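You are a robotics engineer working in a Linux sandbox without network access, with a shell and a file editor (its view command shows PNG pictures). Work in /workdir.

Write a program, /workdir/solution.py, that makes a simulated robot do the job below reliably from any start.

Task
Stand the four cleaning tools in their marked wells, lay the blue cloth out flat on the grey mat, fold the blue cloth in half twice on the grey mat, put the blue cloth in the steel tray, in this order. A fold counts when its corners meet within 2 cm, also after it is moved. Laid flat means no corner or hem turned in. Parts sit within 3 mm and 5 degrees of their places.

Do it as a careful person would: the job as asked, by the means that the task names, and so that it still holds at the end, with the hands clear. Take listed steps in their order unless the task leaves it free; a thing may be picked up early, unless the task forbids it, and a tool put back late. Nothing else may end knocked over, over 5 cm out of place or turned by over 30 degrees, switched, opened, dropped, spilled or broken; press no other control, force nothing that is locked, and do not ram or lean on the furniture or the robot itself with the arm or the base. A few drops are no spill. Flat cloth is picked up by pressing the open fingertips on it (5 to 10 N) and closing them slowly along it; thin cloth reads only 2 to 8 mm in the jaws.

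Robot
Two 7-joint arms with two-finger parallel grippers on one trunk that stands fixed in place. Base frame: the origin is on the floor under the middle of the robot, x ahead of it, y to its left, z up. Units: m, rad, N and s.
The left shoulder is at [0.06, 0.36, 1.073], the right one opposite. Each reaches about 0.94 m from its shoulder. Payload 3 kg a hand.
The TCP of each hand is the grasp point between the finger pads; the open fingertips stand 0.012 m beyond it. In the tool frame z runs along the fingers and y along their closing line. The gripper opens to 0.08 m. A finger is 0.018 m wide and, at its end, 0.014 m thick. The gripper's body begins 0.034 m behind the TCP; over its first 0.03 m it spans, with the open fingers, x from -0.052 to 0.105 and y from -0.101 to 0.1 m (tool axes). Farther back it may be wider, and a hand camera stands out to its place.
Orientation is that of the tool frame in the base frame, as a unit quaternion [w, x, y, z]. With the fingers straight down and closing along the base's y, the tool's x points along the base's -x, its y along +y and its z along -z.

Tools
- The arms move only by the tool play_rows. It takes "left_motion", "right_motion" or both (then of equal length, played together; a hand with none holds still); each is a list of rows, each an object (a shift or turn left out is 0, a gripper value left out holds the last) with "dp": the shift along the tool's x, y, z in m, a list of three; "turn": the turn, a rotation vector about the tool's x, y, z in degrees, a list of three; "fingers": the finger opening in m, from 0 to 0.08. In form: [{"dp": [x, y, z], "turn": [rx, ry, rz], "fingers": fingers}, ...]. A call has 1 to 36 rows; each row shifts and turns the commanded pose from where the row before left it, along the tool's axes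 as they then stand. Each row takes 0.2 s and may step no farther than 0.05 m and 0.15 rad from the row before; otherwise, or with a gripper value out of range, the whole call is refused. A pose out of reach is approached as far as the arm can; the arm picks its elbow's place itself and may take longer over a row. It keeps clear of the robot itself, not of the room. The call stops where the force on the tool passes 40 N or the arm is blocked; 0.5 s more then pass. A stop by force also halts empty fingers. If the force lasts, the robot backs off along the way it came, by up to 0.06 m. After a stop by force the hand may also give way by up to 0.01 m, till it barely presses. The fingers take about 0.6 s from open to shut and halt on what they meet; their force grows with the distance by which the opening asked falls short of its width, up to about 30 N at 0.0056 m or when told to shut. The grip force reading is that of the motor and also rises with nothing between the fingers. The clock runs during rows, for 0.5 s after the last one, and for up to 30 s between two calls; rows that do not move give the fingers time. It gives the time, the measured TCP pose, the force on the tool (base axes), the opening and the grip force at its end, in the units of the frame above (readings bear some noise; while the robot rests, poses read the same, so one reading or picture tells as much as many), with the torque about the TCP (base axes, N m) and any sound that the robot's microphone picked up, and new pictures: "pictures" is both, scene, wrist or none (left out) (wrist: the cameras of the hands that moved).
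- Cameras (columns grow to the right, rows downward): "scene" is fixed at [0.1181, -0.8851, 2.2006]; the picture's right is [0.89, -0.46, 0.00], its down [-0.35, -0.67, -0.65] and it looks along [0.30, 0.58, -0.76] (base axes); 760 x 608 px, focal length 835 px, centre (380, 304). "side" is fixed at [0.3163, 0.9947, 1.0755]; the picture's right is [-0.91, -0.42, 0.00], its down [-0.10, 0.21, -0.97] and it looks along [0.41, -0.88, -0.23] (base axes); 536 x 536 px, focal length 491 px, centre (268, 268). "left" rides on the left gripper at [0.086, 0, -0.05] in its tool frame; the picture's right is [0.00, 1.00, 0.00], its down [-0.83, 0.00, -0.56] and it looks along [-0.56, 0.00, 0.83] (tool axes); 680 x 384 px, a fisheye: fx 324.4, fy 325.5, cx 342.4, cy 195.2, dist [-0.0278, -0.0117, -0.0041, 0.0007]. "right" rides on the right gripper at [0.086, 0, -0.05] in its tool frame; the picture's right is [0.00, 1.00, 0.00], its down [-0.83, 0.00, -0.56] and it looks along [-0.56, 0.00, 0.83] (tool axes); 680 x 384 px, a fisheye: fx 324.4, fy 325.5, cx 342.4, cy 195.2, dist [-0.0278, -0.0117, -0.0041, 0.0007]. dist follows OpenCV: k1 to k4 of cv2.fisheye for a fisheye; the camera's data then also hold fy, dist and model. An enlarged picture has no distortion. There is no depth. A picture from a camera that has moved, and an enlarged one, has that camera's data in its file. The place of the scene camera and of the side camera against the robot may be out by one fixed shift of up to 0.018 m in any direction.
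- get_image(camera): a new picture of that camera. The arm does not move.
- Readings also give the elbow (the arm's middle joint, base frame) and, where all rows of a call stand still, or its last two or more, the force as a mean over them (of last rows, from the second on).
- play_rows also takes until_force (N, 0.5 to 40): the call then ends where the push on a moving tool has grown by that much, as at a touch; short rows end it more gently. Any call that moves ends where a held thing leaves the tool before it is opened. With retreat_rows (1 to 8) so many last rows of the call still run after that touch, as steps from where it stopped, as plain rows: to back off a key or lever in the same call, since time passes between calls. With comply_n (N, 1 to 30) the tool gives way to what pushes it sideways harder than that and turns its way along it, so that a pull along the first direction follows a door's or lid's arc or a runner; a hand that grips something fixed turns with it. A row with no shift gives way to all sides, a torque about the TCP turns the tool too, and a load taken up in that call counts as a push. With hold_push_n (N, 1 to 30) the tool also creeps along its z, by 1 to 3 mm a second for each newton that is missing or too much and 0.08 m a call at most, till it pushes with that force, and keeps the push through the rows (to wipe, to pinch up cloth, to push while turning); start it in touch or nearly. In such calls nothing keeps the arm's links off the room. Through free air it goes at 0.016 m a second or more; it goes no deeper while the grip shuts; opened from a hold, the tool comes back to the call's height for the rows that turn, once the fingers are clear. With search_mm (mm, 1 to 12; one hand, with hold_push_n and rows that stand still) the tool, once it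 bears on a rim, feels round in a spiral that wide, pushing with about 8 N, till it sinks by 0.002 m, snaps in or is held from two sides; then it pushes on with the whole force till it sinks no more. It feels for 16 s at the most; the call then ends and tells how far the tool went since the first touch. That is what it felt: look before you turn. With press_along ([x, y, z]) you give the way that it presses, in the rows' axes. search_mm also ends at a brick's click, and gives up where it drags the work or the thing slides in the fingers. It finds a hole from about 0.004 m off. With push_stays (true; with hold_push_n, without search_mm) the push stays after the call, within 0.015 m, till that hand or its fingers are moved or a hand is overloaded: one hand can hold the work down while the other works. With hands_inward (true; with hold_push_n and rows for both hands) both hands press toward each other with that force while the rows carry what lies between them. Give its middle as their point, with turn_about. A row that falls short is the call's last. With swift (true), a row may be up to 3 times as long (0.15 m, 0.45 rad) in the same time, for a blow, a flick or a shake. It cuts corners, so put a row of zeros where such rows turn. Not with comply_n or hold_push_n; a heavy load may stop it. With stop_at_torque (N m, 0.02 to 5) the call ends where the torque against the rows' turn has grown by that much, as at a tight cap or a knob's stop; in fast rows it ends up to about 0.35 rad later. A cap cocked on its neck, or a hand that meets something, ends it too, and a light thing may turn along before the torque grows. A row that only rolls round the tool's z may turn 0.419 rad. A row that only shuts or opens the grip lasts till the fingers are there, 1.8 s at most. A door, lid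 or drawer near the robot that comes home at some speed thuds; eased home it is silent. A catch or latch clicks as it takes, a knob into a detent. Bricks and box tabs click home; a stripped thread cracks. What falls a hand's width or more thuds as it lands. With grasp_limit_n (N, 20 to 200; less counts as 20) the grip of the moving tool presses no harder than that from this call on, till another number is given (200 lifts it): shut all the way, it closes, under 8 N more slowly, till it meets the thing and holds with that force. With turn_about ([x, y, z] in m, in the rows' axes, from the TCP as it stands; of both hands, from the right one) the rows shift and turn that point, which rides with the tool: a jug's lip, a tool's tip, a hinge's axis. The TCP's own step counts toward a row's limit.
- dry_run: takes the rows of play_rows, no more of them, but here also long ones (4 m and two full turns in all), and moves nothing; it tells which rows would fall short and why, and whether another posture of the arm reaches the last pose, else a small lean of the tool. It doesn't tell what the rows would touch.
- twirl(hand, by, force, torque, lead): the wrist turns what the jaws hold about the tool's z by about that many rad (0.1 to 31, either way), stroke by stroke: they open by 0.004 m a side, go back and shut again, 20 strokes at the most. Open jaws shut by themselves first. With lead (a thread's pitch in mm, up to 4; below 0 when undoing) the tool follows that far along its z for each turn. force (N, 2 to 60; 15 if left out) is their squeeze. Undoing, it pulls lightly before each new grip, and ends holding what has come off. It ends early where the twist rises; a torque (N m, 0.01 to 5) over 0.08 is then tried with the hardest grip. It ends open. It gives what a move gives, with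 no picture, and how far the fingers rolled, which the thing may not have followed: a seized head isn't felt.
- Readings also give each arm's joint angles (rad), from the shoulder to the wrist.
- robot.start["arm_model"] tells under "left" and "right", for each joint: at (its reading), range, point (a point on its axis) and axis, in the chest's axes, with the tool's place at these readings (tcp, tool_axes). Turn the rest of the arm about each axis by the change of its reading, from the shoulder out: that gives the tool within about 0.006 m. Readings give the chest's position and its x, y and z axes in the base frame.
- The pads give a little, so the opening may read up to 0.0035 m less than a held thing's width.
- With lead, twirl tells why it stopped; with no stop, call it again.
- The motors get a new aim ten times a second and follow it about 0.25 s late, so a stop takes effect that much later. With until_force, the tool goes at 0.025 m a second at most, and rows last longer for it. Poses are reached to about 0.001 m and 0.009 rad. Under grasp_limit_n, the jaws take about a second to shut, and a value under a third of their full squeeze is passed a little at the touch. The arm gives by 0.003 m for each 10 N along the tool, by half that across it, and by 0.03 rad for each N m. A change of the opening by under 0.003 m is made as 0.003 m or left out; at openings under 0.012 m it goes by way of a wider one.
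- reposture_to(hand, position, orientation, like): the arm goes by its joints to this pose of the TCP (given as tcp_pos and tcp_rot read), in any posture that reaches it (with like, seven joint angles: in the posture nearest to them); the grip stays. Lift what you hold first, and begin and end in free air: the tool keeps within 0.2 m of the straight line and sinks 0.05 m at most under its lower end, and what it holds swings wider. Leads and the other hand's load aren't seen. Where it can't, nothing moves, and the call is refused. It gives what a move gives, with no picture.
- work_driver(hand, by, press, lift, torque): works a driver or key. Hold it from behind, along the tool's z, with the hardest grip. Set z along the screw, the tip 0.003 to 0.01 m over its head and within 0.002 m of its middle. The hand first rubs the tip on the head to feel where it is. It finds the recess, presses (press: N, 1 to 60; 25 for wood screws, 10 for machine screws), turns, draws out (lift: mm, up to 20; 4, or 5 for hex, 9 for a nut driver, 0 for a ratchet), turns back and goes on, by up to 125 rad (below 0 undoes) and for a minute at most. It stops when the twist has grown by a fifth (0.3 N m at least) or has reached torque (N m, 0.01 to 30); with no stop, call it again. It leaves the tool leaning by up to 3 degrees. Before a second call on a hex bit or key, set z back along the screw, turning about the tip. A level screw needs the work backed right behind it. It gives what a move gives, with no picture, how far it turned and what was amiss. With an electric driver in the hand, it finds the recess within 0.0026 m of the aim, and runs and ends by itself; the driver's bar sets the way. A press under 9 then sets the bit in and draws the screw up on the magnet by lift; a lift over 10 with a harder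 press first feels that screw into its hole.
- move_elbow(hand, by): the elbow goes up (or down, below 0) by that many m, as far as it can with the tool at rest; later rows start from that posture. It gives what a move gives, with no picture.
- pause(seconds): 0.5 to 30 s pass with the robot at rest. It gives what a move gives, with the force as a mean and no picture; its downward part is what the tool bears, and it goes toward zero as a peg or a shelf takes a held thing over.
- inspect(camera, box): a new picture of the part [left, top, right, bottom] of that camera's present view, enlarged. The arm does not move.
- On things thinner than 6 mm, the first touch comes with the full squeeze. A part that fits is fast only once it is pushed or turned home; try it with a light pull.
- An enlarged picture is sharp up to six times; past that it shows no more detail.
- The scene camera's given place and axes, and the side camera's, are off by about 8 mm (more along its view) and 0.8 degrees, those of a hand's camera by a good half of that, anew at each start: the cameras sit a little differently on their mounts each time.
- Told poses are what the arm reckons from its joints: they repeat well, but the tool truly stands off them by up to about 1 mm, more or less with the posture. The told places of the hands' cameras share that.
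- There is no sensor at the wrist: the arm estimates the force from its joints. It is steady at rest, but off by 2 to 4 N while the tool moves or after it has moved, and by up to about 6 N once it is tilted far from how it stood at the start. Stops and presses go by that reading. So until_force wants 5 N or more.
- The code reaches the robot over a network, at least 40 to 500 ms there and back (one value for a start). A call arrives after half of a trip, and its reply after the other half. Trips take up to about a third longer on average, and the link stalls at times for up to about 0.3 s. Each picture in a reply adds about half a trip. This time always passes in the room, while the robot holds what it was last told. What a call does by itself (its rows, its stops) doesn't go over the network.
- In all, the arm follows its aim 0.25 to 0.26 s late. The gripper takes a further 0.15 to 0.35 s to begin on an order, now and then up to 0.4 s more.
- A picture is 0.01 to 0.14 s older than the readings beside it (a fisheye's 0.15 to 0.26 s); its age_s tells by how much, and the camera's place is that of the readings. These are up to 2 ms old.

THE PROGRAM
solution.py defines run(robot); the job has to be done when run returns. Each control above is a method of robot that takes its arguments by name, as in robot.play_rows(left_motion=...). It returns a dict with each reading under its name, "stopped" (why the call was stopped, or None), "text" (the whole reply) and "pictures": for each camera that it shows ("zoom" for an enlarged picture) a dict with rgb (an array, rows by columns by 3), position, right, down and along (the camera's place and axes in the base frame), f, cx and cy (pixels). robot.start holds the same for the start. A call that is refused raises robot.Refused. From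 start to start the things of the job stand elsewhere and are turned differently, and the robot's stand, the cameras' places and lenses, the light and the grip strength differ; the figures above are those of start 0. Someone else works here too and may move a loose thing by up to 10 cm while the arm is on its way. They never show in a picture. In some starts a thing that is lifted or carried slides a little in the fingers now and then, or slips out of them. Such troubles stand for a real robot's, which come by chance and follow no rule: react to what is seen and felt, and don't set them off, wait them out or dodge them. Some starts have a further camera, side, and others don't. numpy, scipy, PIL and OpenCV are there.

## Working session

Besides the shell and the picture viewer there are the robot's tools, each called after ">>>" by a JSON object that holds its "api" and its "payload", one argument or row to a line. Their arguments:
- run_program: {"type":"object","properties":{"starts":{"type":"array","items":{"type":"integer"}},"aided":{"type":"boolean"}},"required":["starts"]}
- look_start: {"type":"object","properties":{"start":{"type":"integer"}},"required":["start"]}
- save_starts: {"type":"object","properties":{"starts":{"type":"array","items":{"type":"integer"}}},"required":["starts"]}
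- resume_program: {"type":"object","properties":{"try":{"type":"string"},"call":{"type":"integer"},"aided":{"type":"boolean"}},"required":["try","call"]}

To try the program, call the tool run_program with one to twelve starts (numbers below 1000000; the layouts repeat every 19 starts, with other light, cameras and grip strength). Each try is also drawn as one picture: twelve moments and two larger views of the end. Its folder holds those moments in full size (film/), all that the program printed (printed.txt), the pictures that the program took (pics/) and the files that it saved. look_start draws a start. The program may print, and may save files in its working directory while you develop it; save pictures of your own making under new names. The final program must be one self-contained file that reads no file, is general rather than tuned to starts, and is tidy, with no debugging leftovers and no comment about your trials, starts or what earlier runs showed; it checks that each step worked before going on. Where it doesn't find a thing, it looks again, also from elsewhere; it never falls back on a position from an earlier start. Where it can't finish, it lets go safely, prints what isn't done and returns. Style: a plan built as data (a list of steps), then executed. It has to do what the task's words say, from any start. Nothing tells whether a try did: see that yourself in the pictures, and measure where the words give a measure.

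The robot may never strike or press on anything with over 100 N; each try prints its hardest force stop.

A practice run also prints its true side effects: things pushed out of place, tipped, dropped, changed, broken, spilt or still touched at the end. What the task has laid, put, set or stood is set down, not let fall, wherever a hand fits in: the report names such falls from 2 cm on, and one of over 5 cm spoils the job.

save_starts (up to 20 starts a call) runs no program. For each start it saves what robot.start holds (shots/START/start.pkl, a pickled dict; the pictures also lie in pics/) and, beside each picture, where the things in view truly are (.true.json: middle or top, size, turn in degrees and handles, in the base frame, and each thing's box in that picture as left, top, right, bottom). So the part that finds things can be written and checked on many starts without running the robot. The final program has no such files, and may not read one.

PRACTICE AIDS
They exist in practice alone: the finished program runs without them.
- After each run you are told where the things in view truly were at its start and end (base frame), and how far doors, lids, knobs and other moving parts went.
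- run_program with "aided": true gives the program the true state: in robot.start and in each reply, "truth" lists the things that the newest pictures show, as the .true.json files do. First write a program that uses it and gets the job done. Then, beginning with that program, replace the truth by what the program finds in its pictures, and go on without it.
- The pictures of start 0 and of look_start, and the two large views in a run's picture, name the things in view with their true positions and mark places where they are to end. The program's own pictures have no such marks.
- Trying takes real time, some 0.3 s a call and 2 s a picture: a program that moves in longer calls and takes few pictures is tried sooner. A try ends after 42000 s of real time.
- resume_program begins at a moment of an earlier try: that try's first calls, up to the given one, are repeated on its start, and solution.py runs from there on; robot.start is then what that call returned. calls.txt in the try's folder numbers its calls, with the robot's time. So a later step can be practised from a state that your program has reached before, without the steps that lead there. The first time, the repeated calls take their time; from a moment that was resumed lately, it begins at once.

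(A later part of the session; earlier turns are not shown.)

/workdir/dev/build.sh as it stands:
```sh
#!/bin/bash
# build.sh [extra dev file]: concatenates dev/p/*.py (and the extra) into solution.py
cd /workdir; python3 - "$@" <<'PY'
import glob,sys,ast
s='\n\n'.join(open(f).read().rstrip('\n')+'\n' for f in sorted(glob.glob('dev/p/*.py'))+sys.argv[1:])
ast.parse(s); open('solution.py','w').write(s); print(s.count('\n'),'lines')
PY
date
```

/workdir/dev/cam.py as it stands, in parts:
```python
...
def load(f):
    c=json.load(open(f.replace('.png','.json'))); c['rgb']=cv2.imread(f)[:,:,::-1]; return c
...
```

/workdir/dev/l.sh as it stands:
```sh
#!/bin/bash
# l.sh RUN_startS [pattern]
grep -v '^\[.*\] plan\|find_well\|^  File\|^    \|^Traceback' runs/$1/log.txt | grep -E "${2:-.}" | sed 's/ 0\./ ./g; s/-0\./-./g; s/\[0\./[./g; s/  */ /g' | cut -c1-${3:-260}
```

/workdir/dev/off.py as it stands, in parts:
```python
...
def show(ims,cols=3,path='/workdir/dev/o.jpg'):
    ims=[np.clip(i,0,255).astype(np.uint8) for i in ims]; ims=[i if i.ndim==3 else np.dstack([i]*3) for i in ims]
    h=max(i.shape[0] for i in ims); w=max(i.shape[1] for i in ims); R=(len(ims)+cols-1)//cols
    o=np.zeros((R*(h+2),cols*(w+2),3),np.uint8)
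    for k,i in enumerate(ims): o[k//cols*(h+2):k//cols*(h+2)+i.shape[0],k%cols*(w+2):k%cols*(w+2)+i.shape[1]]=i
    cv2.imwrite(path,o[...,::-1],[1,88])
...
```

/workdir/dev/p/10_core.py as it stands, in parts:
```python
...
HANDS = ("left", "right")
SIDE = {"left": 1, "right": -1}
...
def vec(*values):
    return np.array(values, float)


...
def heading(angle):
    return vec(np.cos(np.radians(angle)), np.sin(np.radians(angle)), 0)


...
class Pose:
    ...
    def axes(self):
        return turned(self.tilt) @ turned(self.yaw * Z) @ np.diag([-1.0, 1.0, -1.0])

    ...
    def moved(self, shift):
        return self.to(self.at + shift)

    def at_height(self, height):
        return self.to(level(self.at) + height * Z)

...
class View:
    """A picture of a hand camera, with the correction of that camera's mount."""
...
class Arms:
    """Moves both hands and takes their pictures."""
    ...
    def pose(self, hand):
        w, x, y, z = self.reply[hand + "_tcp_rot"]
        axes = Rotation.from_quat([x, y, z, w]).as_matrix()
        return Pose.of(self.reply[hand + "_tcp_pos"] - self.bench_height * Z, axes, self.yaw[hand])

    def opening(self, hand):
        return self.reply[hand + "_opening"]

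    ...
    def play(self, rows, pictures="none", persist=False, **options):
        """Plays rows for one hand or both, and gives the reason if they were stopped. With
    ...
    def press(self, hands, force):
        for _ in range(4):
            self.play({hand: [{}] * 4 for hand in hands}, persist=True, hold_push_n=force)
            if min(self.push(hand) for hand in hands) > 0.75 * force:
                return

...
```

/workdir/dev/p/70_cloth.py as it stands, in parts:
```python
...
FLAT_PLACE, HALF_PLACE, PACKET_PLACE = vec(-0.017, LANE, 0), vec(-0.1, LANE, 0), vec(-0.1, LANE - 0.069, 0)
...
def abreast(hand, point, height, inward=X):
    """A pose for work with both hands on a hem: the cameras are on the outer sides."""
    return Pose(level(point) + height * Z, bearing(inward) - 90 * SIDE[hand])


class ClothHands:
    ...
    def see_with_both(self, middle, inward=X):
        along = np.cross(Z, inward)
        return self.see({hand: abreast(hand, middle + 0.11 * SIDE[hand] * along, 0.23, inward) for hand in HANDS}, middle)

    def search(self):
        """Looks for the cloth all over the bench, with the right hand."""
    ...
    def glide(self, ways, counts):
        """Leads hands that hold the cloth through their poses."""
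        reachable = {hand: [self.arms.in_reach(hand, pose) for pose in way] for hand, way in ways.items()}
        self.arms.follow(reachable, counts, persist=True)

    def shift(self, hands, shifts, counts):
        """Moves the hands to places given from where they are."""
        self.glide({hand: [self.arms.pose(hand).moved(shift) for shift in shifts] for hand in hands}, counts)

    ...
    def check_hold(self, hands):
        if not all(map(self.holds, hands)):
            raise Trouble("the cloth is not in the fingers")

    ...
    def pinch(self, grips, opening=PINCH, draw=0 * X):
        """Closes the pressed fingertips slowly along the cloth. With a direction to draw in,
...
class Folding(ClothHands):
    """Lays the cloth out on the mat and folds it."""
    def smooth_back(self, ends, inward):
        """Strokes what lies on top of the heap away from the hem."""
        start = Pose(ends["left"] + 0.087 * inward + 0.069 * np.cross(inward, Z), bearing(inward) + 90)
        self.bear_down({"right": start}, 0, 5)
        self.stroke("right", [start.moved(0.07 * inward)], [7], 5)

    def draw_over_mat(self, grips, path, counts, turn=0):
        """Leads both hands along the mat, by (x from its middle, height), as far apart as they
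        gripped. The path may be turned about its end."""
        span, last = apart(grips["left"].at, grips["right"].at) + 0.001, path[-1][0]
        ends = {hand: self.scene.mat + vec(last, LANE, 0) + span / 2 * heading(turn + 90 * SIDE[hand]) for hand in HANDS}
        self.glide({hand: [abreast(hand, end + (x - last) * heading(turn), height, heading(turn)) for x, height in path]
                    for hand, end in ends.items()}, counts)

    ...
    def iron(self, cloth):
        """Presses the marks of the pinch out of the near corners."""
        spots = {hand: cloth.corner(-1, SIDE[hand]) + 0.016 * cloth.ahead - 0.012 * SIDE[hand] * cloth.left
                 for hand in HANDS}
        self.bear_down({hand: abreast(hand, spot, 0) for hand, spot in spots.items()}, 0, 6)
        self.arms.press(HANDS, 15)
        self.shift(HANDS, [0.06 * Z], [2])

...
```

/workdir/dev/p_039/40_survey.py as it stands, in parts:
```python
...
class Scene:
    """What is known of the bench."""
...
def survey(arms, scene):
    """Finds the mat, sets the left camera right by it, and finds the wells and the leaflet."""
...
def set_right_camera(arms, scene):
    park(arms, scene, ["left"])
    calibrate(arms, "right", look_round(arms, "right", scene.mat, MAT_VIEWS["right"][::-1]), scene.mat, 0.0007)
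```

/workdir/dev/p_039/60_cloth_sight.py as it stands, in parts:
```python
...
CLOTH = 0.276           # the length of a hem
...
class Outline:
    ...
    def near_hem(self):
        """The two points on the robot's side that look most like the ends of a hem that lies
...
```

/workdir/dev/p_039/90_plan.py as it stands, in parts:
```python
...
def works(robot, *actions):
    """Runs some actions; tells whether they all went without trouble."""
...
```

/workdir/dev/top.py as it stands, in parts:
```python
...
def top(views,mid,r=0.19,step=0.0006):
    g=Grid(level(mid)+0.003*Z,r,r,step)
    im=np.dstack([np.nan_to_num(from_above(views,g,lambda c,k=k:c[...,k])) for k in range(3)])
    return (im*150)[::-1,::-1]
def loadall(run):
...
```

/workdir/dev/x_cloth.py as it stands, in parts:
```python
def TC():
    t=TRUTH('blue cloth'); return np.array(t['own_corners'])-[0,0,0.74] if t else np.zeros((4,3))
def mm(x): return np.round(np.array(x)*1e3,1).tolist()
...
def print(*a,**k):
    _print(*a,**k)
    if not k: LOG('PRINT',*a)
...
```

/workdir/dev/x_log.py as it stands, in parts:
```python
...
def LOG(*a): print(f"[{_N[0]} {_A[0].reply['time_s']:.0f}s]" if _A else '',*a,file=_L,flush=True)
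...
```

```bash
cd /workdir; cat > dev/x_lay.py <<'E'
_rows=[]
def _rel(s,tag,pic=True):
    a=s.arms
    if pic: a.play({h:[{}] for h in HANDS},pictures='wrist',persist=True); [View(a,h,a.reply['pictures'][h]) for h in HANDS]
    C=TC(); out={}
    for h in HANDS:
        p=a.pose(h); c=min(C,key=lambda c:np.linalg.norm(c-p.at)); inward=heading(p.yaw+90*SIDE[h]); d=c-p.at
        out[h]=mm([d@inward,d@np.cross(Z,inward)*SIDE[h],d[2]])+[round(a.opening(h)*1e3,1)]
    LOG('REL',tag,out); _rows[-1][tag]=out; _rows[-1][tag+'_n']=_N[0]
def lay_out(self):
    rng=np.random.default_rng(int(self.scene.mat[0]*1e7)+len(_rows))
    if not _rows: 
        self.par={h:(float(rng.choice([0.010,0.013])),float(rng.choice([0.008,0.014,0.024]))) for h in HANDS}
    par=self.par; _rows.append({'par':par}); LOG('PAR',par)
    heap = self.search()
    ends, inward = heap.near_hem()
    if heap.area < 0.8 * CLOTH ** 2:
        self.smooth_back(ends, inward)
    ends, inward = self.see_with_both((ends["left"] + ends["right"]) / 2 + 0.06 * inward, inward).near_hem()
    along = np.cross(Z, inward)
    grips = {hand: abreast(hand, ends[hand] + par[hand][0] * inward - par[hand][1] * SIDE[hand] * along, 0, inward) for hand in HANDS}
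    self.pinch(grips)
    _rel(self,'pinch')
    self.glide({hand: [grip.at_height(0.06), grip.moved(0.03 * inward + 0.3 * Z)] for hand, grip in grips.items()}, [3, 9])
    self.check_hold(HANDS)
    self.draw_over_mat(grips, ((-0.1, 0.3), (0.123, 0.277), (0.123, 0.242), (0.043, 0.172), (-0.037, 0.097), (-0.1, 0.042), (-0.125, 0.019)), [9, 8, 1, 4, 4, 4, 3], 1)
    _rel(self,'laid')
    self.arms.press(HANDS, 5)
    self.arms.play({hand: [{"dp": (self.arms.pose(hand).axes.T @ X * -0.003).tolist(), "fingers": 0.005 * k}
                           for k in range(1, 9)] + [{}] for hand in HANDS}, persist=True, hold_push_n=5)
    self.shift(HANDS, [0.03 * Z, 0.15 * Z], [2, 3])
    cloth=self.see_with_both(self.scene.mat + FLAT_PLACE); _rows[-1]['free']=TC()-self.scene.mat
    self.iron(cloth)
    self.see_with_both(self.scene.mat + FLAT_PLACE); _rows[-1]['ironed']=TC()-self.scene.mat; _rows[-1]['rim']=self.scene.cloth.rim
    pickle.dump(_rows,open('lay.pkl','wb'))
def _run(robot):
    arms, scene = Arms(robot), Scene(); f=Folding(arms,scene)
    survey(arms,scene); set_right_camera(arms,scene)
    for k in range(5):
        if not works(robot,partial(lay_out,f)): works(robot,f.recover)
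E
dev/build.sh dev/x_log.py dev/x_cloth.py dev/x_lay.py && python3 dev/smoke.py | tail -3; cat dev/smoke.py | head -50
```

```text
1729 lines
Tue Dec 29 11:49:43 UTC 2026

[85 148s] PRINT EXC KeyError('half')

"""runs solution.py against a kinematic dummy that draws a flat scene"""
import pickle,os,sys,numpy as np,cv2
from scipy.spatial.transform import Rotation as Rot
os.makedirs('/tmp/smoke',exist_ok=True); os.chdir('/tmp/smoke')
G={}; exec(compile(open('/workdir/solution.py').read(),'solution.py','exec'),G)
S=pickle.load(open('/workdir/shots/0/start.pkl','rb')); m=np.array([.718,.165,0])
def sq(c,a,b,t=0):
    R=Rot.from_rotvec([0,0,t],degrees=True).as_matrix(); return [m+c+R@np.array([i*a,j*b,0]) for i,j in((1,1),(1,-1),(-1,-1),(-1,1))]
V=lambda x,y:np.array([x,y,0.])
SH={'lay':sq(V(-.1,-.33),.08,.135),'flat':sq(V(-.025,-.026),.137,.137),'half':sq(V(-.1,-.026),.071,.137),'packet':sq(V(-.1,-.095),.071,.071),
    'edge':sq(V(-.085,-.535-.036+.098),.071,.071,33),'tray':sq(V(.145,-.325),.071,.071)}
class Rb:
    class Refused(Exception): pass
    def __init__(s):
        s.start=dict(S); s.o=dict(S); s.state='lay'; s.t=0; s.n=0
    def pic(s,h):
        w,x,y,z=s.o[h+'_tcp_rot']; R=Rot.from_quat([x,y,z,w]).as_matrix(); p=dict(S['pictures'][h])
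        p.update(position=s.o[h+'_tcp_pos']+R@[.086,0,-.05],right=R@[0,1,0],down=R@[-.829,0,-.559],along=R@[-.559,0,.829])
        a=G['Arms'].__new__(G['Arms']); a.mount={h:np.zeros(6)}; a.bench_height=.74; v=G['View'].__new__(G['View']); v.arms,v.hand,v.picture,v.tool_axes=a,h,p,R
        im=np.zeros((384,680,3),np.uint8); im[:]=(150,120,70)
        P=v.points(np.dstack(np.meshgrid(np.arange(680.),np.arange(384.))),0.002); up=v.rays(np.dstack(np.meshgrid(np.arange(680.),np.arange(384.))))[...,2]>0
        def fill(q,c):
            k=~up
            for i in range(4): e=q[(i+1)%4]-q[i]; d=P-q[i]; k=k&(e[0]*d[...,1]-e[1]*d[...,0]<0)
            im[k]=c
        fill(sq(V(.1,0),.33,.535),(60,60,62)); fill(sq(V(0,0),.18,.175),(140,140,140)); fill(sq(V(.145,-.325),.112,.112),(170,150,110)); fill(SH[s.state],(60,100,185))
        p['rgb']=im; return p
    def play_rows(s,pictures='none',**k):
        s.n+=1; o=s.o=dict(s.o); hs=[h for h in('left','right') if h+'_motion' in k]
        assert len({len(k[h+'_motion']) for h in hs})==1
        for h in hs:
            w,x,y,z=o[h+'_tcp_rot']; R=Rot.from_quat([x,y,z,w]); p=np.array(o[h+'_tcp_pos']); assert 0<len(k[h+'_motion'])<=36
            for r in k[h+'_motion']:
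                dp=np.array(r.get('dp',[0,0,0])); tn=np.array(r.get('turn',[0,0,0])); assert np.linalg.norm(dp)<=.05 and np.linalg.norm(tn)<=8.59,r
                p=p+R.apply(dp); R=R*Rot.from_rotvec(tn,degrees=True)
                if 'fingers' in r: assert 0<=r['fingers']<=.08; o[h+'_opening']=max(.002,r['fingers'])
            x,y,z,w=R.as_quat(); o[h+'_tcp_rot']=np.array([w,x,y,z]); o[h+'_tcp_pos']=p; o[h+'_force']=np.array([0,0,k.get('hold_push_n',0)])
        o['time_s']+=.5+.2*len(k[hs[0]+'_motion']); o['stopped']=None; o['text']=''
        o['pictures']={h:s.pic(h) for h in hs} if pictures!='none' else {}
        return o
R=Rb()
def sv(arms,scene):
    scene.mat=m; scene.leaflet=np.array([[2.,2,2]])
    for t,x in zip(G['TOOLS'],(.1075,.0335,-.034,-.0955)): scene.wells[t]=m+V(x,.23); scene.stances[t]=G['Stance'](m+[x,.23,.006],np.array([0,0,1.]))
G['survey']=sv
def after(c,n,st):
    f=getattr(G[c],n)
    def g(s,*a): r=f(s,*a); R.state=st if c!='Folding' or n!='draw_over_mat' else {'lay':'flat','flat':'half'}[R.state]; return r
    setattr(G[c],n,g)
after('Folding','draw_over_mat',0); after('Folding','fold_second','packet'); after('Stowing','slide_to_edge','edge'); after('Stowing','put_in_tray','tray')
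```

>>> {"api": "run_program", "payload": {
  "starts": [38,39,40,41,42,43,44,45,46,47,48,49],
  "aided": true
}}

```text
start 38: the program ran to its end; ended at 376 s after 172 calls; force stops 0; side effects: none; picture: runs/041_start38/film.png
truly, at the start (base frame, m): dust blower middle [0.562, 0.526, 0.797], turned 94.0 degrees; dropper bottle middle [0.863, 0.533, 0.785], turned 16.0 degrees; swab tube middle [0.634, 0.5, 0.789], turned -106.0 degrees; lens brush middle [0.76, 0.489, 0.791], turned -67.0 degrees; blue cloth middle [0.635, -0.203, 0.746], its own corners [[0.568, -0.313, 0.741], [0.723, -0.35, 0.741], [0.626, -0.121, 0.749], [0.561, -0.049, 0.741]], 51% lying open; grey mat top [0.718, 0.165, 0.742], turned -90.0 degrees; steel tray top [0.863, -0.16, 0.744], turned -90.0 degrees; steel tray middle [0.863, -0.16, 0.752], turned -90.0 degrees
truly, at the end (base frame, m): dust blower middle [0.562, 0.526, 0.797], turned 94.0 degrees; dropper bottle middle [0.863, 0.533, 0.785], turned 16.0 degrees; swab tube middle [0.634, 0.5, 0.789], turned -106.0 degrees; lens brush middle [0.76, 0.489, 0.791], turned -67.0 degrees; blue cloth middle [0.704, 0.149, 0.743], its own corners [[0.57, 0.0, 0.743], [0.841, 0.014, 0.743], [0.835, 0.29, 0.743], [0.564, 0.277, 0.743]], 100% lying open; grey mat top [0.718, 0.165, 0.742], turned -90.0 degrees; steel tray top [0.863, -0.16, 0.744], turned -90.0 degrees; steel tray middle [0.863, -0.16, 0.752], turned -90.0 degrees; leaflet middle [1.055, 0.297, 0.873], turned -89.0 degrees
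END gap 392.8

start 39: the program ran to its end; ended at 366 s after 167 calls; force stops 0; side effects: none; picture: runs/041_start39/film.png
truly, at the start (base frame, m): dust blower middle [0.792, 0.562, 0.797], turned 124.0 degrees; dropper bottle middle [0.695, 0.59, 0.785], turned -121.0 degrees; swab tube middle [0.73, 0.542, 0.789], turned -91.0 degrees; lens brush middle [0.694, 0.522, 0.791], turned -84.0 degrees; blue cloth middle [0.565, -0.153, 0.746], its own corners [[0.492, -0.26, 0.741], [0.644, -0.306, 0.741], [0.561, -0.072, 0.749], [0.501, 0.004, 0.741]], 51% lying open; grey mat top [0.668, 0.215, 0.742], turned -90.0 degrees; steel tray top [0.813, -0.11, 0.744], turned -90.0 degrees; steel tray middle [0.813, -0.11, 0.752], turned -90.0 degrees
truly, at the end (base frame, m): dust blower middle [0.792, 0.562, 0.797], turned 124.0 degrees; dropper bottle middle [0.695, 0.59, 0.785], turned -121.0 degrees; swab tube middle [0.73, 0.542, 0.789], turned -91.0 degrees; lens brush middle [0.694, 0.522, 0.791], turned -84.0 degrees; blue cloth middle [0.653, 0.196, 0.743], its own corners [[0.519, 0.051, 0.743], [0.788, 0.059, 0.743], [0.786, 0.335, 0.743], [0.514, 0.328, 0.743]], 99% lying open; grey mat top [0.668, 0.215, 0.742], turned -90.0 degrees; steel tray top [0.813, -0.11, 0.744], turned -90.0 degrees; steel tray middle [0.813, -0.11, 0.752], turned -90.0 degrees; leaflet middle [0.982, 0.278, 0.873], turned -82.0 degrees
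END gap 389.8

start 40: the program ran to its end; ended at 388 s after 164 calls; force stops 0; side effects: none; picture: runs/041_start40/film.png
truly, at the start (base frame, m): dust blower middle [0.591, 0.404, 0.797], turned 59.0 degrees; dropper bottle middle [0.826, 0.402, 0.785], turned -64.0 degrees; swab tube middle [0.75, 0.365, 0.789], turned -91.0 degrees; lens brush middle [0.688, 0.413, 0.791], turned -91.0 degrees; blue cloth middle [0.591, -0.299, 0.746], its own corners [[0.503, -0.394, 0.741], [0.647, -0.462, 0.741], [0.598, -0.218, 0.75], [0.55, -0.134, 0.741]], 50% lying open; grey mat top [0.718, 0.065, 0.742], turned -90.0 degrees; steel tray top [0.863, -0.26, 0.744], turned -90.0 degrees; steel tray middle [0.863, -0.26, 0.752], turned -90.0 degrees; thumb nut middle [0.718, 0.598, 0.746], turned 90.0 degrees
truly, at the end (base frame, m): dust blower middle [0.591, 0.404, 0.797], turned 59.0 degrees; dropper bottle middle [0.826, 0.402, 0.785], turned -64.0 degrees; swab tube middle [0.75, 0.365, 0.789], turned -91.0 degrees; lens brush middle [0.688, 0.413, 0.791], turned -91.0 degrees; blue cloth middle [0.702, 0.051, 0.743], its own corners [[0.568, -0.097, 0.743], [0.839, -0.086, 0.743], [0.833, 0.192, 0.743], [0.561, 0.181, 0.743]], 100% lying open; grey mat top [0.718, 0.065, 0.742], turned -90.0 degrees; steel tray top [0.863, -0.26, 0.744], turned -90.0 degrees; steel tray middle [0.863, -0.26, 0.752], turned -90.0 degrees; leaflet middle [1.011, 0.232, 0.873], turned -88.0 degrees
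END gap 392.1

start 41: the program ran to its end; ended at 390 s after 174 calls; force stops 0; side effects: none; picture: runs/041_start41/film.png
truly, at the start (base frame, m): dust blower middle [0.575, 0.518, 0.797], turned 129.0 degrees; dropper bottle middle [0.842, 0.517, 0.785], turned 152.0 degrees; swab tube middle [0.763, 0.512, 0.789], turned -84.0 degrees; lens brush middle [0.635, 0.493, 0.791], turned -96.0 degrees; blue cloth middle [0.601, -0.191, 0.746], its own corners [[0.514, -0.286, 0.741], [0.659, -0.353, 0.741], [0.609, -0.109, 0.749], [0.559, -0.026, 0.741]], 51% lying open; grey mat top [0.718, 0.165, 0.742], turned -90.0 degrees; steel tray top [0.863, -0.16, 0.744], turned -90.0 degrees
truly, at the end (base frame, m): dust blower middle [0.575, 0.518, 0.797], turned 129.0 degrees; dropper bottle middle [0.842, 0.517, 0.785], turned 152.0 degrees; swab tube middle [0.763, 0.512, 0.789], turned -84.0 degrees; lens brush middle [0.635, 0.493, 0.791], turned -96.0 degrees; blue cloth middle [0.703, 0.147, 0.743], its own corners [[0.568, 0.002, 0.743], [0.838, 0.009, 0.743], [0.835, 0.286, 0.743], [0.563, 0.278, 0.743]], 99% lying open; grey mat top [0.718, 0.165, 0.742], turned -90.0 degrees; steel tray top [0.863, -0.16, 0.744], turned -90.0 degrees; steel tray middle [0.863, -0.16, 0.752], turned -90.0 degrees; leaflet middle [1.028, 0.242, 0.873], turned -82.0 degrees
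END gap 389.8

start 42: the program ran to its end; ended at 356 s after 166 calls; force stops 0; side effects: none; picture: runs/041_start42/film.png
truly, at the start (base frame, m): dust blower middle [0.569, 0.405, 0.797], turned 84.0 degrees; dropper bottle middle [0.563, 0.329, 0.785], turned 33.0 degrees; swab tube middle [0.782, 0.366, 0.789], turned -86.0 degrees; lens brush middle [0.655, 0.413, 0.791], turned -71.0 degrees; blue cloth middle [0.621, -0.3, 0.746], its own corners [[0.561, -0.414, 0.741], [0.718, -0.443, 0.741], [0.607, -0.22, 0.749], [0.539, -0.152, 0.741]], 51% lying open; grey mat top [0.718, 0.065, 0.742], turned -90.0 degrees; steel tray top [0.863, -0.26, 0.744], turned -90.0 degrees; thumb nut middle [0.718, 0.598, 0.746], turned 90.0 degrees; steel tray middle [0.863, -0.26, 0.752], turned -90.0 degrees; thumb nut middle [0.788, 0.598, 0.746], turned 90.0 degrees
truly, at the end (base frame, m): dust blower middle [0.569, 0.405, 0.797], turned 84.0 degrees; dropper bottle middle [0.563, 0.329, 0.785], turned 33.0 degrees; swab tube middle [0.782, 0.366, 0.789], turned -86.0 degrees; lens brush middle [0.655, 0.413, 0.791], turned -71.0 degrees; blue cloth middle [0.701, 0.048, 0.743], its own corners [[0.566, -0.099, 0.743], [0.836, -0.089, 0.743], [0.832, 0.187, 0.743], [0.56, 0.177, 0.743]], 99% lying open; grey mat top [0.718, 0.065, 0.742], turned -90.0 degrees; steel tray top [0.863, -0.26, 0.744], turned -90.0 degrees; steel tray middle [0.863, -0.26, 0.752], turned -90.0 degrees; leaflet middle [1.024, 0.21, 0.873], turned -90.0 degrees
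END gap 390.6

start 43: the program ran to its end; ended at 378 s after 168 calls; force stops 0; side effects: none; picture: runs/041_start43/film.png
truly, at the start (base frame, m): dust blower middle [0.397, 0.436, 0.797], turned -87.0 degrees; dropper bottle middle [0.774, 0.473, 0.785], turned 68.0 degrees; swab tube middle [0.562, 0.49, 0.789], turned -58.0 degrees; lens brush middle [0.464, 0.42, 0.791], turned -97.0 degrees; blue cloth middle [0.434, -0.216, 0.746], its own corners [[0.363, -0.328, 0.741], [0.521, -0.365, 0.741], [0.426, -0.135, 0.749], [0.362, -0.062, 0.741]], 51% lying open; grey mat top [0.568, 0.115, 0.742], turned -90.0 degrees; steel tray top [0.713, -0.21, 0.744], turned -90.0 degrees
truly, at the end (base frame, m): dust blower middle [0.397, 0.436, 0.797], turned -87.0 degrees; dropper bottle middle [0.774, 0.473, 0.785], turned 68.0 degrees; swab tube middle [0.562, 0.49, 0.789], turned -58.0 degrees; lens brush middle [0.464, 0.42, 0.791], turned -97.0 degrees; blue cloth middle [0.552, 0.096, 0.743], its own corners [[0.419, -0.05, 0.743], [0.686, -0.041, 0.743], [0.685, 0.235, 0.743], [0.413, 0.227, 0.743]], 99% lying open; grey mat top [0.568, 0.115, 0.742], turned -90.0 degrees; steel tray top [0.713, -0.21, 0.744], turned -90.0 degrees; steel tray middle [0.713, -0.21, 0.752], turned -90.0 degrees; leaflet middle [0.918, 0.24, 0.873], turned -92.0 degrees
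END gap 389.8

start 44: the program ran to its end; ended at 369 s after 166 calls; force stops 0; side effects: none; picture: runs/041_start44/film.png
truly, at the start (base frame, m): dust blower middle [0.577, 0.46, 0.797], turned 70.0 degrees; dropper bottle middle [0.649, 0.496, 0.785], turned -121.0 degrees; swab tube middle [0.854, 0.47, 0.789], turned -86.0 degrees; lens brush middle [0.751, 0.453, 0.791], turned -117.0 degrees; blue cloth middle [0.628, -0.226, 0.746], its own corners [[0.56, -0.337, 0.741], [0.716, -0.374, 0.741], [0.619, -0.144, 0.749], [0.555, -0.073, 0.741]], 52% lying open; grey mat top [0.768, 0.115, 0.742], turned -90.0 degrees; steel tray top [0.913, -0.21, 0.744], turned -90.0 degrees
truly, at the end (base frame, m): dust blower middle [0.577, 0.46, 0.797], turned 70.0 degrees; dropper bottle middle [0.649, 0.496, 0.785], turned -121.0 degrees; swab tube middle [0.854, 0.47, 0.789], turned -86.0 degrees; lens brush middle [0.751, 0.453, 0.791], turned -117.0 degrees; blue cloth middle [0.747, 0.099, 0.743], its own corners [[0.62, -0.053, 0.743], [0.888, -0.032, 0.743], [0.871, 0.245, 0.743], [0.604, 0.217, 0.75]], 100% lying open; grey mat top [0.768, 0.115, 0.742], turned -90.0 degrees; steel tray top [0.913, -0.21, 0.744], turned -90.0 degrees; steel tray middle [0.913, -0.21, 0.752], turned -90.0 degrees; leaflet middle [1.075, 0.167, 0.873], turned -90.0 degrees
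END gap 389.6

start 45: the program ran to its end; ended at 384 s after 179 calls; force stops 0; side effects: none; picture: runs/041_start45/film.png
truly, at the start (base frame, m): dust blower middle [0.524, 0.376, 0.797], turned -86.0 degrees; dropper bottle middle [0.614, 0.437, 0.785], turned 36.0 degrees; swab tube middle [0.744, 0.397, 0.789], turned -72.0 degrees; lens brush middle [0.681, 0.405, 0.791], turned -58.0 degrees; blue cloth middle [0.537, -0.288, 0.746], its own corners [[0.483, -0.405, 0.741], [0.641, -0.425, 0.741], [0.52, -0.208, 0.749], [0.447, -0.144, 0.741]], 51% lying open; grey mat top [0.618, 0.065, 0.742], turned -90.0 degrees; steel tray top [0.763, -0.26, 0.744], turned -90.0 degrees; steel tray middle [0.763, -0.26, 0.752], turned -90.0 degrees; thumb nut middle [0.618, 0.598, 0.746], turned 90.0 degrees; thumb nut middle [0.688, 0.598, 0.746], turned 90.0 degrees; leaflet middle [0.941, 0.214, 0.873], turned -82.0 degrees; thumb nut middle [0.758, 0.598, 0.746], turned 90.0 degrees; glass trap chamber middle [0.833, 0.598, 0.775], turned -90.0 degrees
truly, at the end (base frame, m): dust blower middle [0.524, 0.376, 0.797], turned -86.0 degrees; dropper bottle middle [0.614, 0.437, 0.785], turned 36.0 degrees; swab tube middle [0.744, 0.397, 0.789], turned -72.0 degrees; lens brush middle [0.681, 0.405, 0.791], turned -58.0 degrees; blue cloth middle [0.596, 0.056, 0.743], its own corners [[0.473, -0.099, 0.744], [0.738, -0.072, 0.743], [0.718, 0.204, 0.743], [0.498, 0.158, 0.743]], 99% lying open; grey mat top [0.618, 0.065, 0.742], turned -90.0 degrees; steel tray top [0.763, -0.26, 0.744], turned -90.0 degrees; steel tray middle [0.763, -0.26, 0.752], turned -90.0 degrees; leaflet middle [0.941, 0.214, 0.873], turned -82.0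 degrees
END gap 389.7

start 46: the program ran to its end; ended at 359 s after 176 calls; force stops 0; side effects: none; picture: runs/041_start46/film.png
truly, at the start (base frame, m): dust blower middle [0.487, 0.431, 0.797], turned 128.0 degrees; dropper bottle middle [0.734, 0.407, 0.785], turned 43.0 degrees; swab tube middle [0.601, 0.435, 0.789], turned -103.0 degrees; lens brush middle [0.631, 0.381, 0.791], turned -92.0 degrees; blue cloth middle [0.497, -0.282, 0.746], its own corners [[0.449, -0.404, 0.741], [0.609, -0.413, 0.741], [0.475, -0.204, 0.749], [0.398, -0.144, 0.741]], 51% lying open; grey mat top [0.618, 0.065, 0.742], turned -90.0 degrees; steel tray top [0.763, -0.26, 0.744], turned -90.0 degrees; steel tray middle [0.763, -0.26, 0.752], turned -90.0 degrees; thumb nut middle [0.618, 0.598, 0.746], turned 90.0 degrees; cooling plate middle [0.643, 0.698, 0.745], turned -90.0 degrees; thumb nut middle [0.688, 0.598, 0.746], turned 90.0 degrees
truly, at the end (base frame, m): dust blower middle [0.487, 0.431, 0.797], turned 128.0 degrees; dropper bottle middle [0.734, 0.407, 0.785], turned 43.0 degrees; swab tube middle [0.601, 0.435, 0.789], turned -103.0 degrees; lens brush middle [0.631, 0.381, 0.791], turned -92.0 degrees; blue cloth middle [0.598, 0.045, 0.743], its own corners [[0.467, -0.102, 0.743], [0.686, -0.09, 0.747], [0.679, 0.181, 0.743], [0.462, 0.176, 0.743]], 89% lying open; grey mat top [0.618, 0.065, 0.742], turned -90.0 degrees; steel tray top [0.763, -0.26, 0.744], turned -90.0 degrees; steel tray middle [0.763, -0.26, 0.752], turned -90.0 degrees; leaflet middle [0.959, 0.195, 0.873], turned -91.0 degrees
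END gap 353.6

start 47: the program ran to its end; ended at 387 s after 164 calls; force stops 0; side effects: none; picture: runs/041_start47/film.png
truly, at the start (base frame, m): dust blower middle [0.561, 0.563, 0.797], turned -99.0 degrees; dropper bottle middle [0.784, 0.497, 0.785], turned -113.0 degrees; swab tube middle [0.84, 0.432, 0.789], turned -56.0 degrees; lens brush middle [0.601, 0.491, 0.791], turned -64.0 degrees; blue cloth middle [0.548, -0.184, 0.746], its own corners [[0.459, -0.277, 0.741], [0.601, -0.348, 0.741], [0.558, -0.103, 0.749], [0.511, -0.019, 0.741]], 51% lying open; grey mat top [0.668, 0.165, 0.742], turned -90.0 degrees; steel tray top [0.813, -0.16, 0.744], turned -90.0 degrees; steel tray middle [0.813, -0.16, 0.752], turned -90.0 degrees
truly, at the end (base frame, m): dust blower middle [0.561, 0.563, 0.797], turned -99.0 degrees; dropper bottle middle [0.784, 0.497, 0.785], turned -113.0 degrees; swab tube middle [0.84, 0.432, 0.789], turned -56.0 degrees; lens brush middle [0.601, 0.491, 0.791], turned -64.0 degrees; blue cloth middle [0.651, 0.143, 0.743], its own corners [[0.518, -0.002, 0.743], [0.786, 0.006, 0.743], [0.783, 0.282, 0.743], [0.511, 0.273, 0.743]], 100% lying open; grey mat top [0.668, 0.165, 0.742], turned -90.0 degrees; steel tray top [0.813, -0.16, 0.744], turned -90.0 degrees; steel tray middle [0.813, -0.16, 0.752], turned -90.0 degrees; leaflet middle [1.007, 0.308, 0.873], turned -94.0 degrees
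END gap 388.4

start 48: the program ran to its end; ended at 407 s after 167 calls; force stops 0; side effects: none; picture: runs/041_start48/film.png
truly, at the start (base frame, m): dust blower middle [0.597, 0.4, 0.797], turned 75.0 degrees; dropper bottle middle [0.857, 0.387, 0.785], turned -101.0 degrees; swab tube middle [0.799, 0.416, 0.789], turned -81.0 degrees; lens brush middle [0.753, 0.367, 0.791], turned -70.0 degrees; blue cloth middle [0.597, -0.276, 0.746], its own corners [[0.547, -0.396, 0.741], [0.706, -0.41, 0.741], [0.577, -0.198, 0.75], [0.503, -0.135, 0.741]], 51% lying open; grey mat top [0.718, 0.065, 0.742], turned -90.0 degrees; steel tray top [0.863, -0.26, 0.744], turned -90.0 degrees; thumb nut middle [0.718, 0.598, 0.746], turned 90.0 degrees
truly, at the end (base frame, m): dust blower middle [0.597, 0.4, 0.797], turned 75.0 degrees; dropper bottle middle [0.857, 0.387, 0.785], turned -101.0 degrees; swab tube middle [0.799, 0.416, 0.789], turned -81.0 degrees; lens brush middle [0.753, 0.367, 0.791], turned -70.0 degrees; blue cloth middle [0.701, 0.05, 0.743], its own corners [[0.568, -0.097, 0.743], [0.837, -0.086, 0.743], [0.832, 0.192, 0.743], [0.561, 0.178, 0.743]], 100% lying open; grey mat top [0.718, 0.065, 0.742], turned -90.0 degrees; steel tray top [0.863, -0.26, 0.744], turned -90.0 degrees; steel tray middle [0.863, -0.26, 0.752], turned -90.0 degrees; leaflet middle [1.042, 0.178, 0.873], turned -85.0 degrees
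END gap 391.4

start 49: the program ran to its end; ended at 369 s after 167 calls; force stops 0; side effects: none; picture: runs/041_start49/film.png
truly, at the start (base frame, m): dust blower middle [0.499, 0.408, 0.797], turned 115.0 degrees; dropper bottle middle [0.567, 0.418, 0.785], turned 75.0 degrees; swab tube middle [0.844, 0.401, 0.789], turned -60.0 degrees; lens brush middle [0.719, 0.486, 0.791], turned -106.0 degrees; blue cloth middle [0.551, -0.213, 0.746], its own corners [[0.476, -0.318, 0.741], [0.627, -0.367, 0.741], [0.552, -0.127, 0.746], [0.489, -0.054, 0.743]], 51% lying open; grey mat top [0.668, 0.115, 0.742], turned -90.0 degrees; steel tray top [0.813, -0.21, 0.744], turned -90.0 degrees; steel tray middle [0.813, -0.21, 0.752], turned -90.0 degrees
truly, at the end (base frame, m): dust blower middle [0.499, 0.408, 0.797], turned 115.0 degrees; dropper bottle middle [0.567, 0.418, 0.785], turned 75.0 degrees; swab tube middle [0.844, 0.401, 0.789], turned -60.0 degrees; lens brush middle [0.719, 0.486, 0.791], turned -106.0 degrees; blue cloth middle [0.646, 0.119, 0.743], its own corners [[0.519, -0.036, 0.743], [0.789, -0.009, 0.743], [0.769, 0.267, 0.743], [0.505, 0.221, 0.743]], 99% lying open; grey mat top [0.668, 0.115, 0.742], turned -90.0 degrees; steel tray top [0.813, -0.21, 0.744], turned -90.0 degrees; steel tray middle [0.813, -0.21, 0.752], turned -90.0 degrees; leaflet middle [0.985, 0.222, 0.873], turned -93.0 degrees
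END gap 392.8
```

```bash
cd /workdir; cat > dev/lay2.py <<'E'
import pickle,glob,sys,numpy as np
rows=[]
for d in sorted(glob.glob(f'runs/{sys.argv[1]}_start*')):
    R=pickle.load(open(d+'/lay.pkl','rb'))
    for h,ci in(('left',3),('right',0)):
        out=[]
        for r in R:
            if 'ironed' not in r: out.append('--'); continue
            p=r['pinch'][h]; out.append(f"({p[0]:.0f},{p[1]:.0f},{p[2]:.0f}|{p[3]:.0f}) {r['free'][ci][2]*1e3:.0f}>{r['ironed'][ci][2]*1e3:.0f}"+('T' if abs(r['ironed'][ci][0]+.152)>.02 else ''))
        rows.append((R[0]['par'][h][::-1],h[0],d[-2:],'  '.join(out)))
    print(d[-2:],'far',[(r['ironed'][1:3,0]*1e3).round().astype(int).tolist() for r in R if 'ironed' in r])
for r in sorted(rows): print(*r)
E
python3 dev/lay2.py 041
```

```text
38 far [[117, 116], [119, 117], [118, 118], [118, 115], [122, 116]]
39 far [[117, 116], [118, 118], [119, 115], [119, 116], [118, 116]]
40 far [[119, 116], [121, 114], [123, 116], [121, 116], [122, 116]]
41 far [[122, 114], [120, 117], [120, 116], [120, 118], [121, 118]]
42 far [[118, 114], [120, 115], [118, 114], [118, 115], [118, 114]]
43 far [[117, 115], [118, 118], [120, 117], [118, 116], [118, 117]]
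44 far [[117, 119], [119, 99], [120, 105], [118, 103], [120, 103]]
45 far [[116, 115], [116, 101], [118, 98], [118, 97], [119, 99]]
46 far [[68, 118], [68, 62], [68, 61], [71, 60], [68, 61]]
47 far [[116, 116], [117, 116], [117, 116], [120, 116], [118, 115]]
48 far [[119, 116], [120, 117], [119, 119], [118, 118], [120, 115]]
49 far [[76, 112], [117, 113], [119, 98], [119, 93], [120, 100]]
(0.008, 0.01) l 41 (-0,7,-12|2) 3>3  (-0,10,-12|2) 3>3  (-0,12,-12|2) 3>3  (0,12,-12|2) 3>3  (0,12,-13|2) 3>3
(0.008, 0.01) l 42 (0,7,-12|2) 3>3  (-0,9,-13|2) 3>3  (0,12,-13|2) 3>3  (-0,12,-13|2) 3>3  (-0,11,-13|2) 3>3
(0.008, 0.01) l 46 (0,8,-13|2) 3>3  (0,9,-12|2) 3>3  (0,11,-12|2) 3>3  (1,12,-12|2) 3>3  (0,10,-13|2) 3>3
(0.008, 0.01) r 41 (-0,6,-12|2) 3>3  (-1,10,-13|2) 3>3  (-0,11,-12|2) 3>3  (-0,12,-13|2) 3>3  (-0,10,-12|2) 3>3
(0.008, 0.01) r 42 (-1,9,-14|2) 3>3  (0,10,-13|2) 3>3  (-0,13,-13|2) 3>3  (-1,12,-13|2) 3>3  (-1,12,-14|2) 3>3
(0.008, 0.013) l 44 (0,2,-3|2) 10>8  (-1,6,-0|2) 13>7  (-0,9,-4|2) 12>9  (-1,7,-1|2) 14>10  (-0,8,-2|2) 13>10
(0.008, 0.013) r 40 (0,9,-13|2) 3>3  (1,12,-14|2) 3>3  (1,12,-13|2) 3>3  (1,11,-13|2) 3>3  (0,12,-13|2) 3>3
(0.008, 0.013) r 46 (-0,7,-13|2) 3>3  (-0,9,-14|2) 3>3  (-1,11,-13|2) 3>3  (-0,12,-13|2) 3>3  (-0,12,-13|2) 3>3
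(0.008, 0.013) r 49 (-0,9,-13|2) 3>3  (-0,9,-13|2) 3>3  (-0,10,-14|2) 3>3  (-0,10,-12|2) 3>3  (-0,11,-14|2) 3>3
(0.014, 0.01) l 40 (-0,17,-14|2) 3>3  (-0,18,-14|2) 3>3  (0,17,-13|2) 3>3  (0,19,-13|2) 3>3  (-0,18,-13|2) 3>3
(0.014, 0.01) l 47 (-0,13,-12|2) 3>3  (-0,15,-13|2) 3>3  (-0,16,-13|2) 3>3  (0,16,-12|2) 3>3  (0,17,-13|2) 3>3
(0.014, 0.01) r 38 (-1,15,-11|2) 3>3  (-1,16,-12|2) 3>3  (-0,17,-12|2) 3>3  (-1,18,-12|2) 3>3  (0,18,-11|2) 3>3
(0.014, 0.01) r 48 (0,14,-13|2) 3>3  (-0,14,-13|2) 3>3  (-0,17,-14|2) 3>3  (-0,16,-13|2) 3>3  (-0,17,-14|2) 3>3
(0.014, 0.013) l 38 (-0,13,-11|2) 3>3  (0,15,-12|2) 3>3  (-0,15,-12|2) 3>3  (-1,19,-12|2) 3>3  (-0,19,-12|2) 3>3
(0.014, 0.013) l 39 (-1,13,-13|2) 3>3  (-0,15,-13|2) 3>3  (-0,16,-13|2) 3>3  (-1,15,-13|2) 3>3  (-0,18,-13|2) 3>3
(0.014, 0.013) l 43 (1,15,-13|2) 3>3  (-0,16,-13|2) 3>3  (-0,16,-12|2) 3>3  (-0,18,-13|2) 3>3  (-0,18,-13|2) 3>3
(0.014, 0.013) l 48 (-0,14,-13|2) 3>3  (0,17,-13|2) 3>3  (-0,18,-13|2) 3>3  (0,20,-13|2) 3>3  (0,19,-13|2) 3>3
(0.014, 0.013) r 39 (-0,14,-12|2) 3>3  (-0,17,-12|2) 4>3  (0,18,-11|2) 4>3  (0,17,-12|2) 4>3  (-0,19,-12|2) 3>3
(0.014, 0.013) r 43 (-0,14,-12|2) 3>3  (-0,16,-12|2) 4>3  (-1,17,-13|2) 3>3  (-1,17,-13|2) 3>3  (-0,18,-12|2) 3>3
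(0.024, 0.01) l 45 (-9,20,-12|2) 3>3  (-12,19,-7|2) 3>3  (-7,21,5|2) 3>3  (-0,20,-13|2) 3>3  (1,15,-13|8) 3>3T
(0.024, 0.01) l 49 (-11,19,-13|2) 3>3  (-12,19,-13|2) 3>3  (-14,15,-2|2) 3>3  (-11,20,-13|2) 3>3  (-11,25,-12|2) 3>3
(0.024, 0.01) r 44 (-5,23,-13|2) 5>3  (2,26,-12|2) 4>3  (-2,27,-12|2) 4>3  (-3,28,-12|2) 4>3  (-3,26,-13|2) 4>3
(0.024, 0.01) r 47 (-10,20,-12|2) 4>3  (-2,26,-12|2) 4>4  (-3,28,-11|2) 5>3  (-3,29,-13|2) 4>3  (-4,27,-12|2) 4>3
(0.024, 0.013) r 45 (1,24,-11|2) 4>3  (-1,26,-11|3) 4>3  (-1,27,-11|2) 5>3  (-3,26,-12|2) 4>3  (-1,28,-10|2) 5>4
```

```bash
cd /workdir; for s in 46 49 42; do echo == $s;  dev/l.sh 041_start$s 'STOP|REL' 120 | sed 's/stopped in//; s/: the held.*//' | cut -c1-60 | tr '\n' ' ' | cut -c1-1100; echo; done; dev/l.sh 040_start46 'STOP|pinched' 100 | tail -12 | head -5; cd dev; cat > t9.py <<'E'
from top import *
ims=[]
for s in (46,49):
    R=pickle.load(open(f'/workdir/runs/041_start{s}/lay.pkl','rb')); A=loadall(f'041_start{s}')
    for r in R[:2]:
        k=min(k for k in A if k>r['laid_n']); ims.append(top(A[k],vec(.618 if s==46 else .668,.065 if s==46 else .115,0),step=.001))
for s in (44,42):
    R=pickle.load(open(f'/workdir/runs/041_start{s}/lay.pkl','rb')); A=loadall(f'041_start{s}')
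    for k in ('pinch_n','laid_n'): ims.append(A[R[0][k]][0].rgb[3:,150:531])
show(ims,4)
E
python3 t9.py
```

```text
== 46
[40 82s] STOP  row 9 (right hand) [42 89s] REL pinch {'left': [.5, 8.1, -12.9, 1.7], 'right':  [45 100s] REL laid {'left': [.9, 8.9, -13.0, 1.7], 'right':  [71 146s] REL pinch {'left': [.2, 8.9, -12.0, 2.0], 'right': [74 158s] REL laid {'left': [.2, 8.7, -12.4, 1.7], 'right':  [100 202s] REL pinch {'left': [.5, 10.8, -12.2, 2.0], 'right [103 213s] REL laid {'left': [.3, 11.6, -12.4, 1.7], 'right' [128 260s] REL pinch {'left': [.6, 12.4, -12.1, 2.0], 'right [131 271s] REL laid {'left': [.3, 11.4, -12.6, 2.0], 'right' [156 322s] REL pinch {'left': [.1, 10.4, -13.2, 2.0], 'right [159 333s] REL laid {'left': [.3, 11.0, -12.3, 2.0], 'right' 

== 49
[39 84s] STOP  row 9 (right hand) [41 98s] REL pinch {'left': [-10.6, 18.8, -12.9, 1.9], 'righ [44 109s] REL laid {'left': [-11.4, 18.5, -12.5, 1.9], 'righ [68 158s] REL pinch {'left': [-12.5, 18.8, -12.6, 1.9], 'rig [71 170s] REL laid {'left': [-11.5, 19.6, -13.3, 1.9], 'righ [94 209s] STOP  row 9 (right hand) [96 221s] REL pinch {'left': [-13.7, 15.2, -1.7, 1.9], 'righ [99 233s] REL laid {'left': [-13.9, 13.8, -1.8, 1.9], 'right [123 277s] REL pinch {'left': [-11.0, 20.4, -12.7, 2.2], 'ri [126 289s] REL laid {'left': [-9.6, 20.9, -12.9, 2.2], 'righ [148 328s] STOP  row 9 (right hand) [150 335s] REL pinch {'left': [-11.0, 24.6, -11.8, 2.2], 'ri [153 347s] REL laid {'left': [-11.3, 24.6, -11.6, 2.2], 'rig 

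== 42
[40 87s] REL pinch {'left': [.1, 7.3, -12.5, 2.2], 'right':  [43 98s] REL laid {'left': [.1, 7.4, -12.8, 2.2], 'right': [ [69 150s] REL pinch {'left': [-.2, 8.6, -12.7, 2.2], 'right' [72 161s] REL laid {'left': [-.6, 8.8, -13.5, 2.2], 'right': [96 205s] REL pinch {'left': [.3, 11.9, -12.9, 1.9], 'right' [99 217s] REL laid {'left': [-.5, 11.8, -12.7, 1.9], 'right' [122 263s] REL pinch {'left': [-.4, 11.6, -12.8, 2.2], 'righ [125 275s] REL laid {'left': [.0, 12.1, -13.6, 2.2], 'right' [150 325s] REL pinch {'left': [-.0, 11.3, -12.7, 1.9], 'righ [153 337s] REL laid {'left': [.1, 11.1, -13.2, 1.9], 'right' 

[64 146s] STOP stopped in row 3 (left hand): the held thing left the tool; the commanded pose is now
[93 206s] STOP stopped in row 9 (left hand): the force on the tool changed by as much as was asked; 
[110 233s] STOP stopped in row 10 (left hand): the force on the tool changed by as much as was asked
[127 262s] STOP stopped in row 10 (left hand): the force on the tool changed by as much as was asked
[144 288s] STOP stopped in row 6 (left hand): the force on the tool changed by as much as was asked;
```

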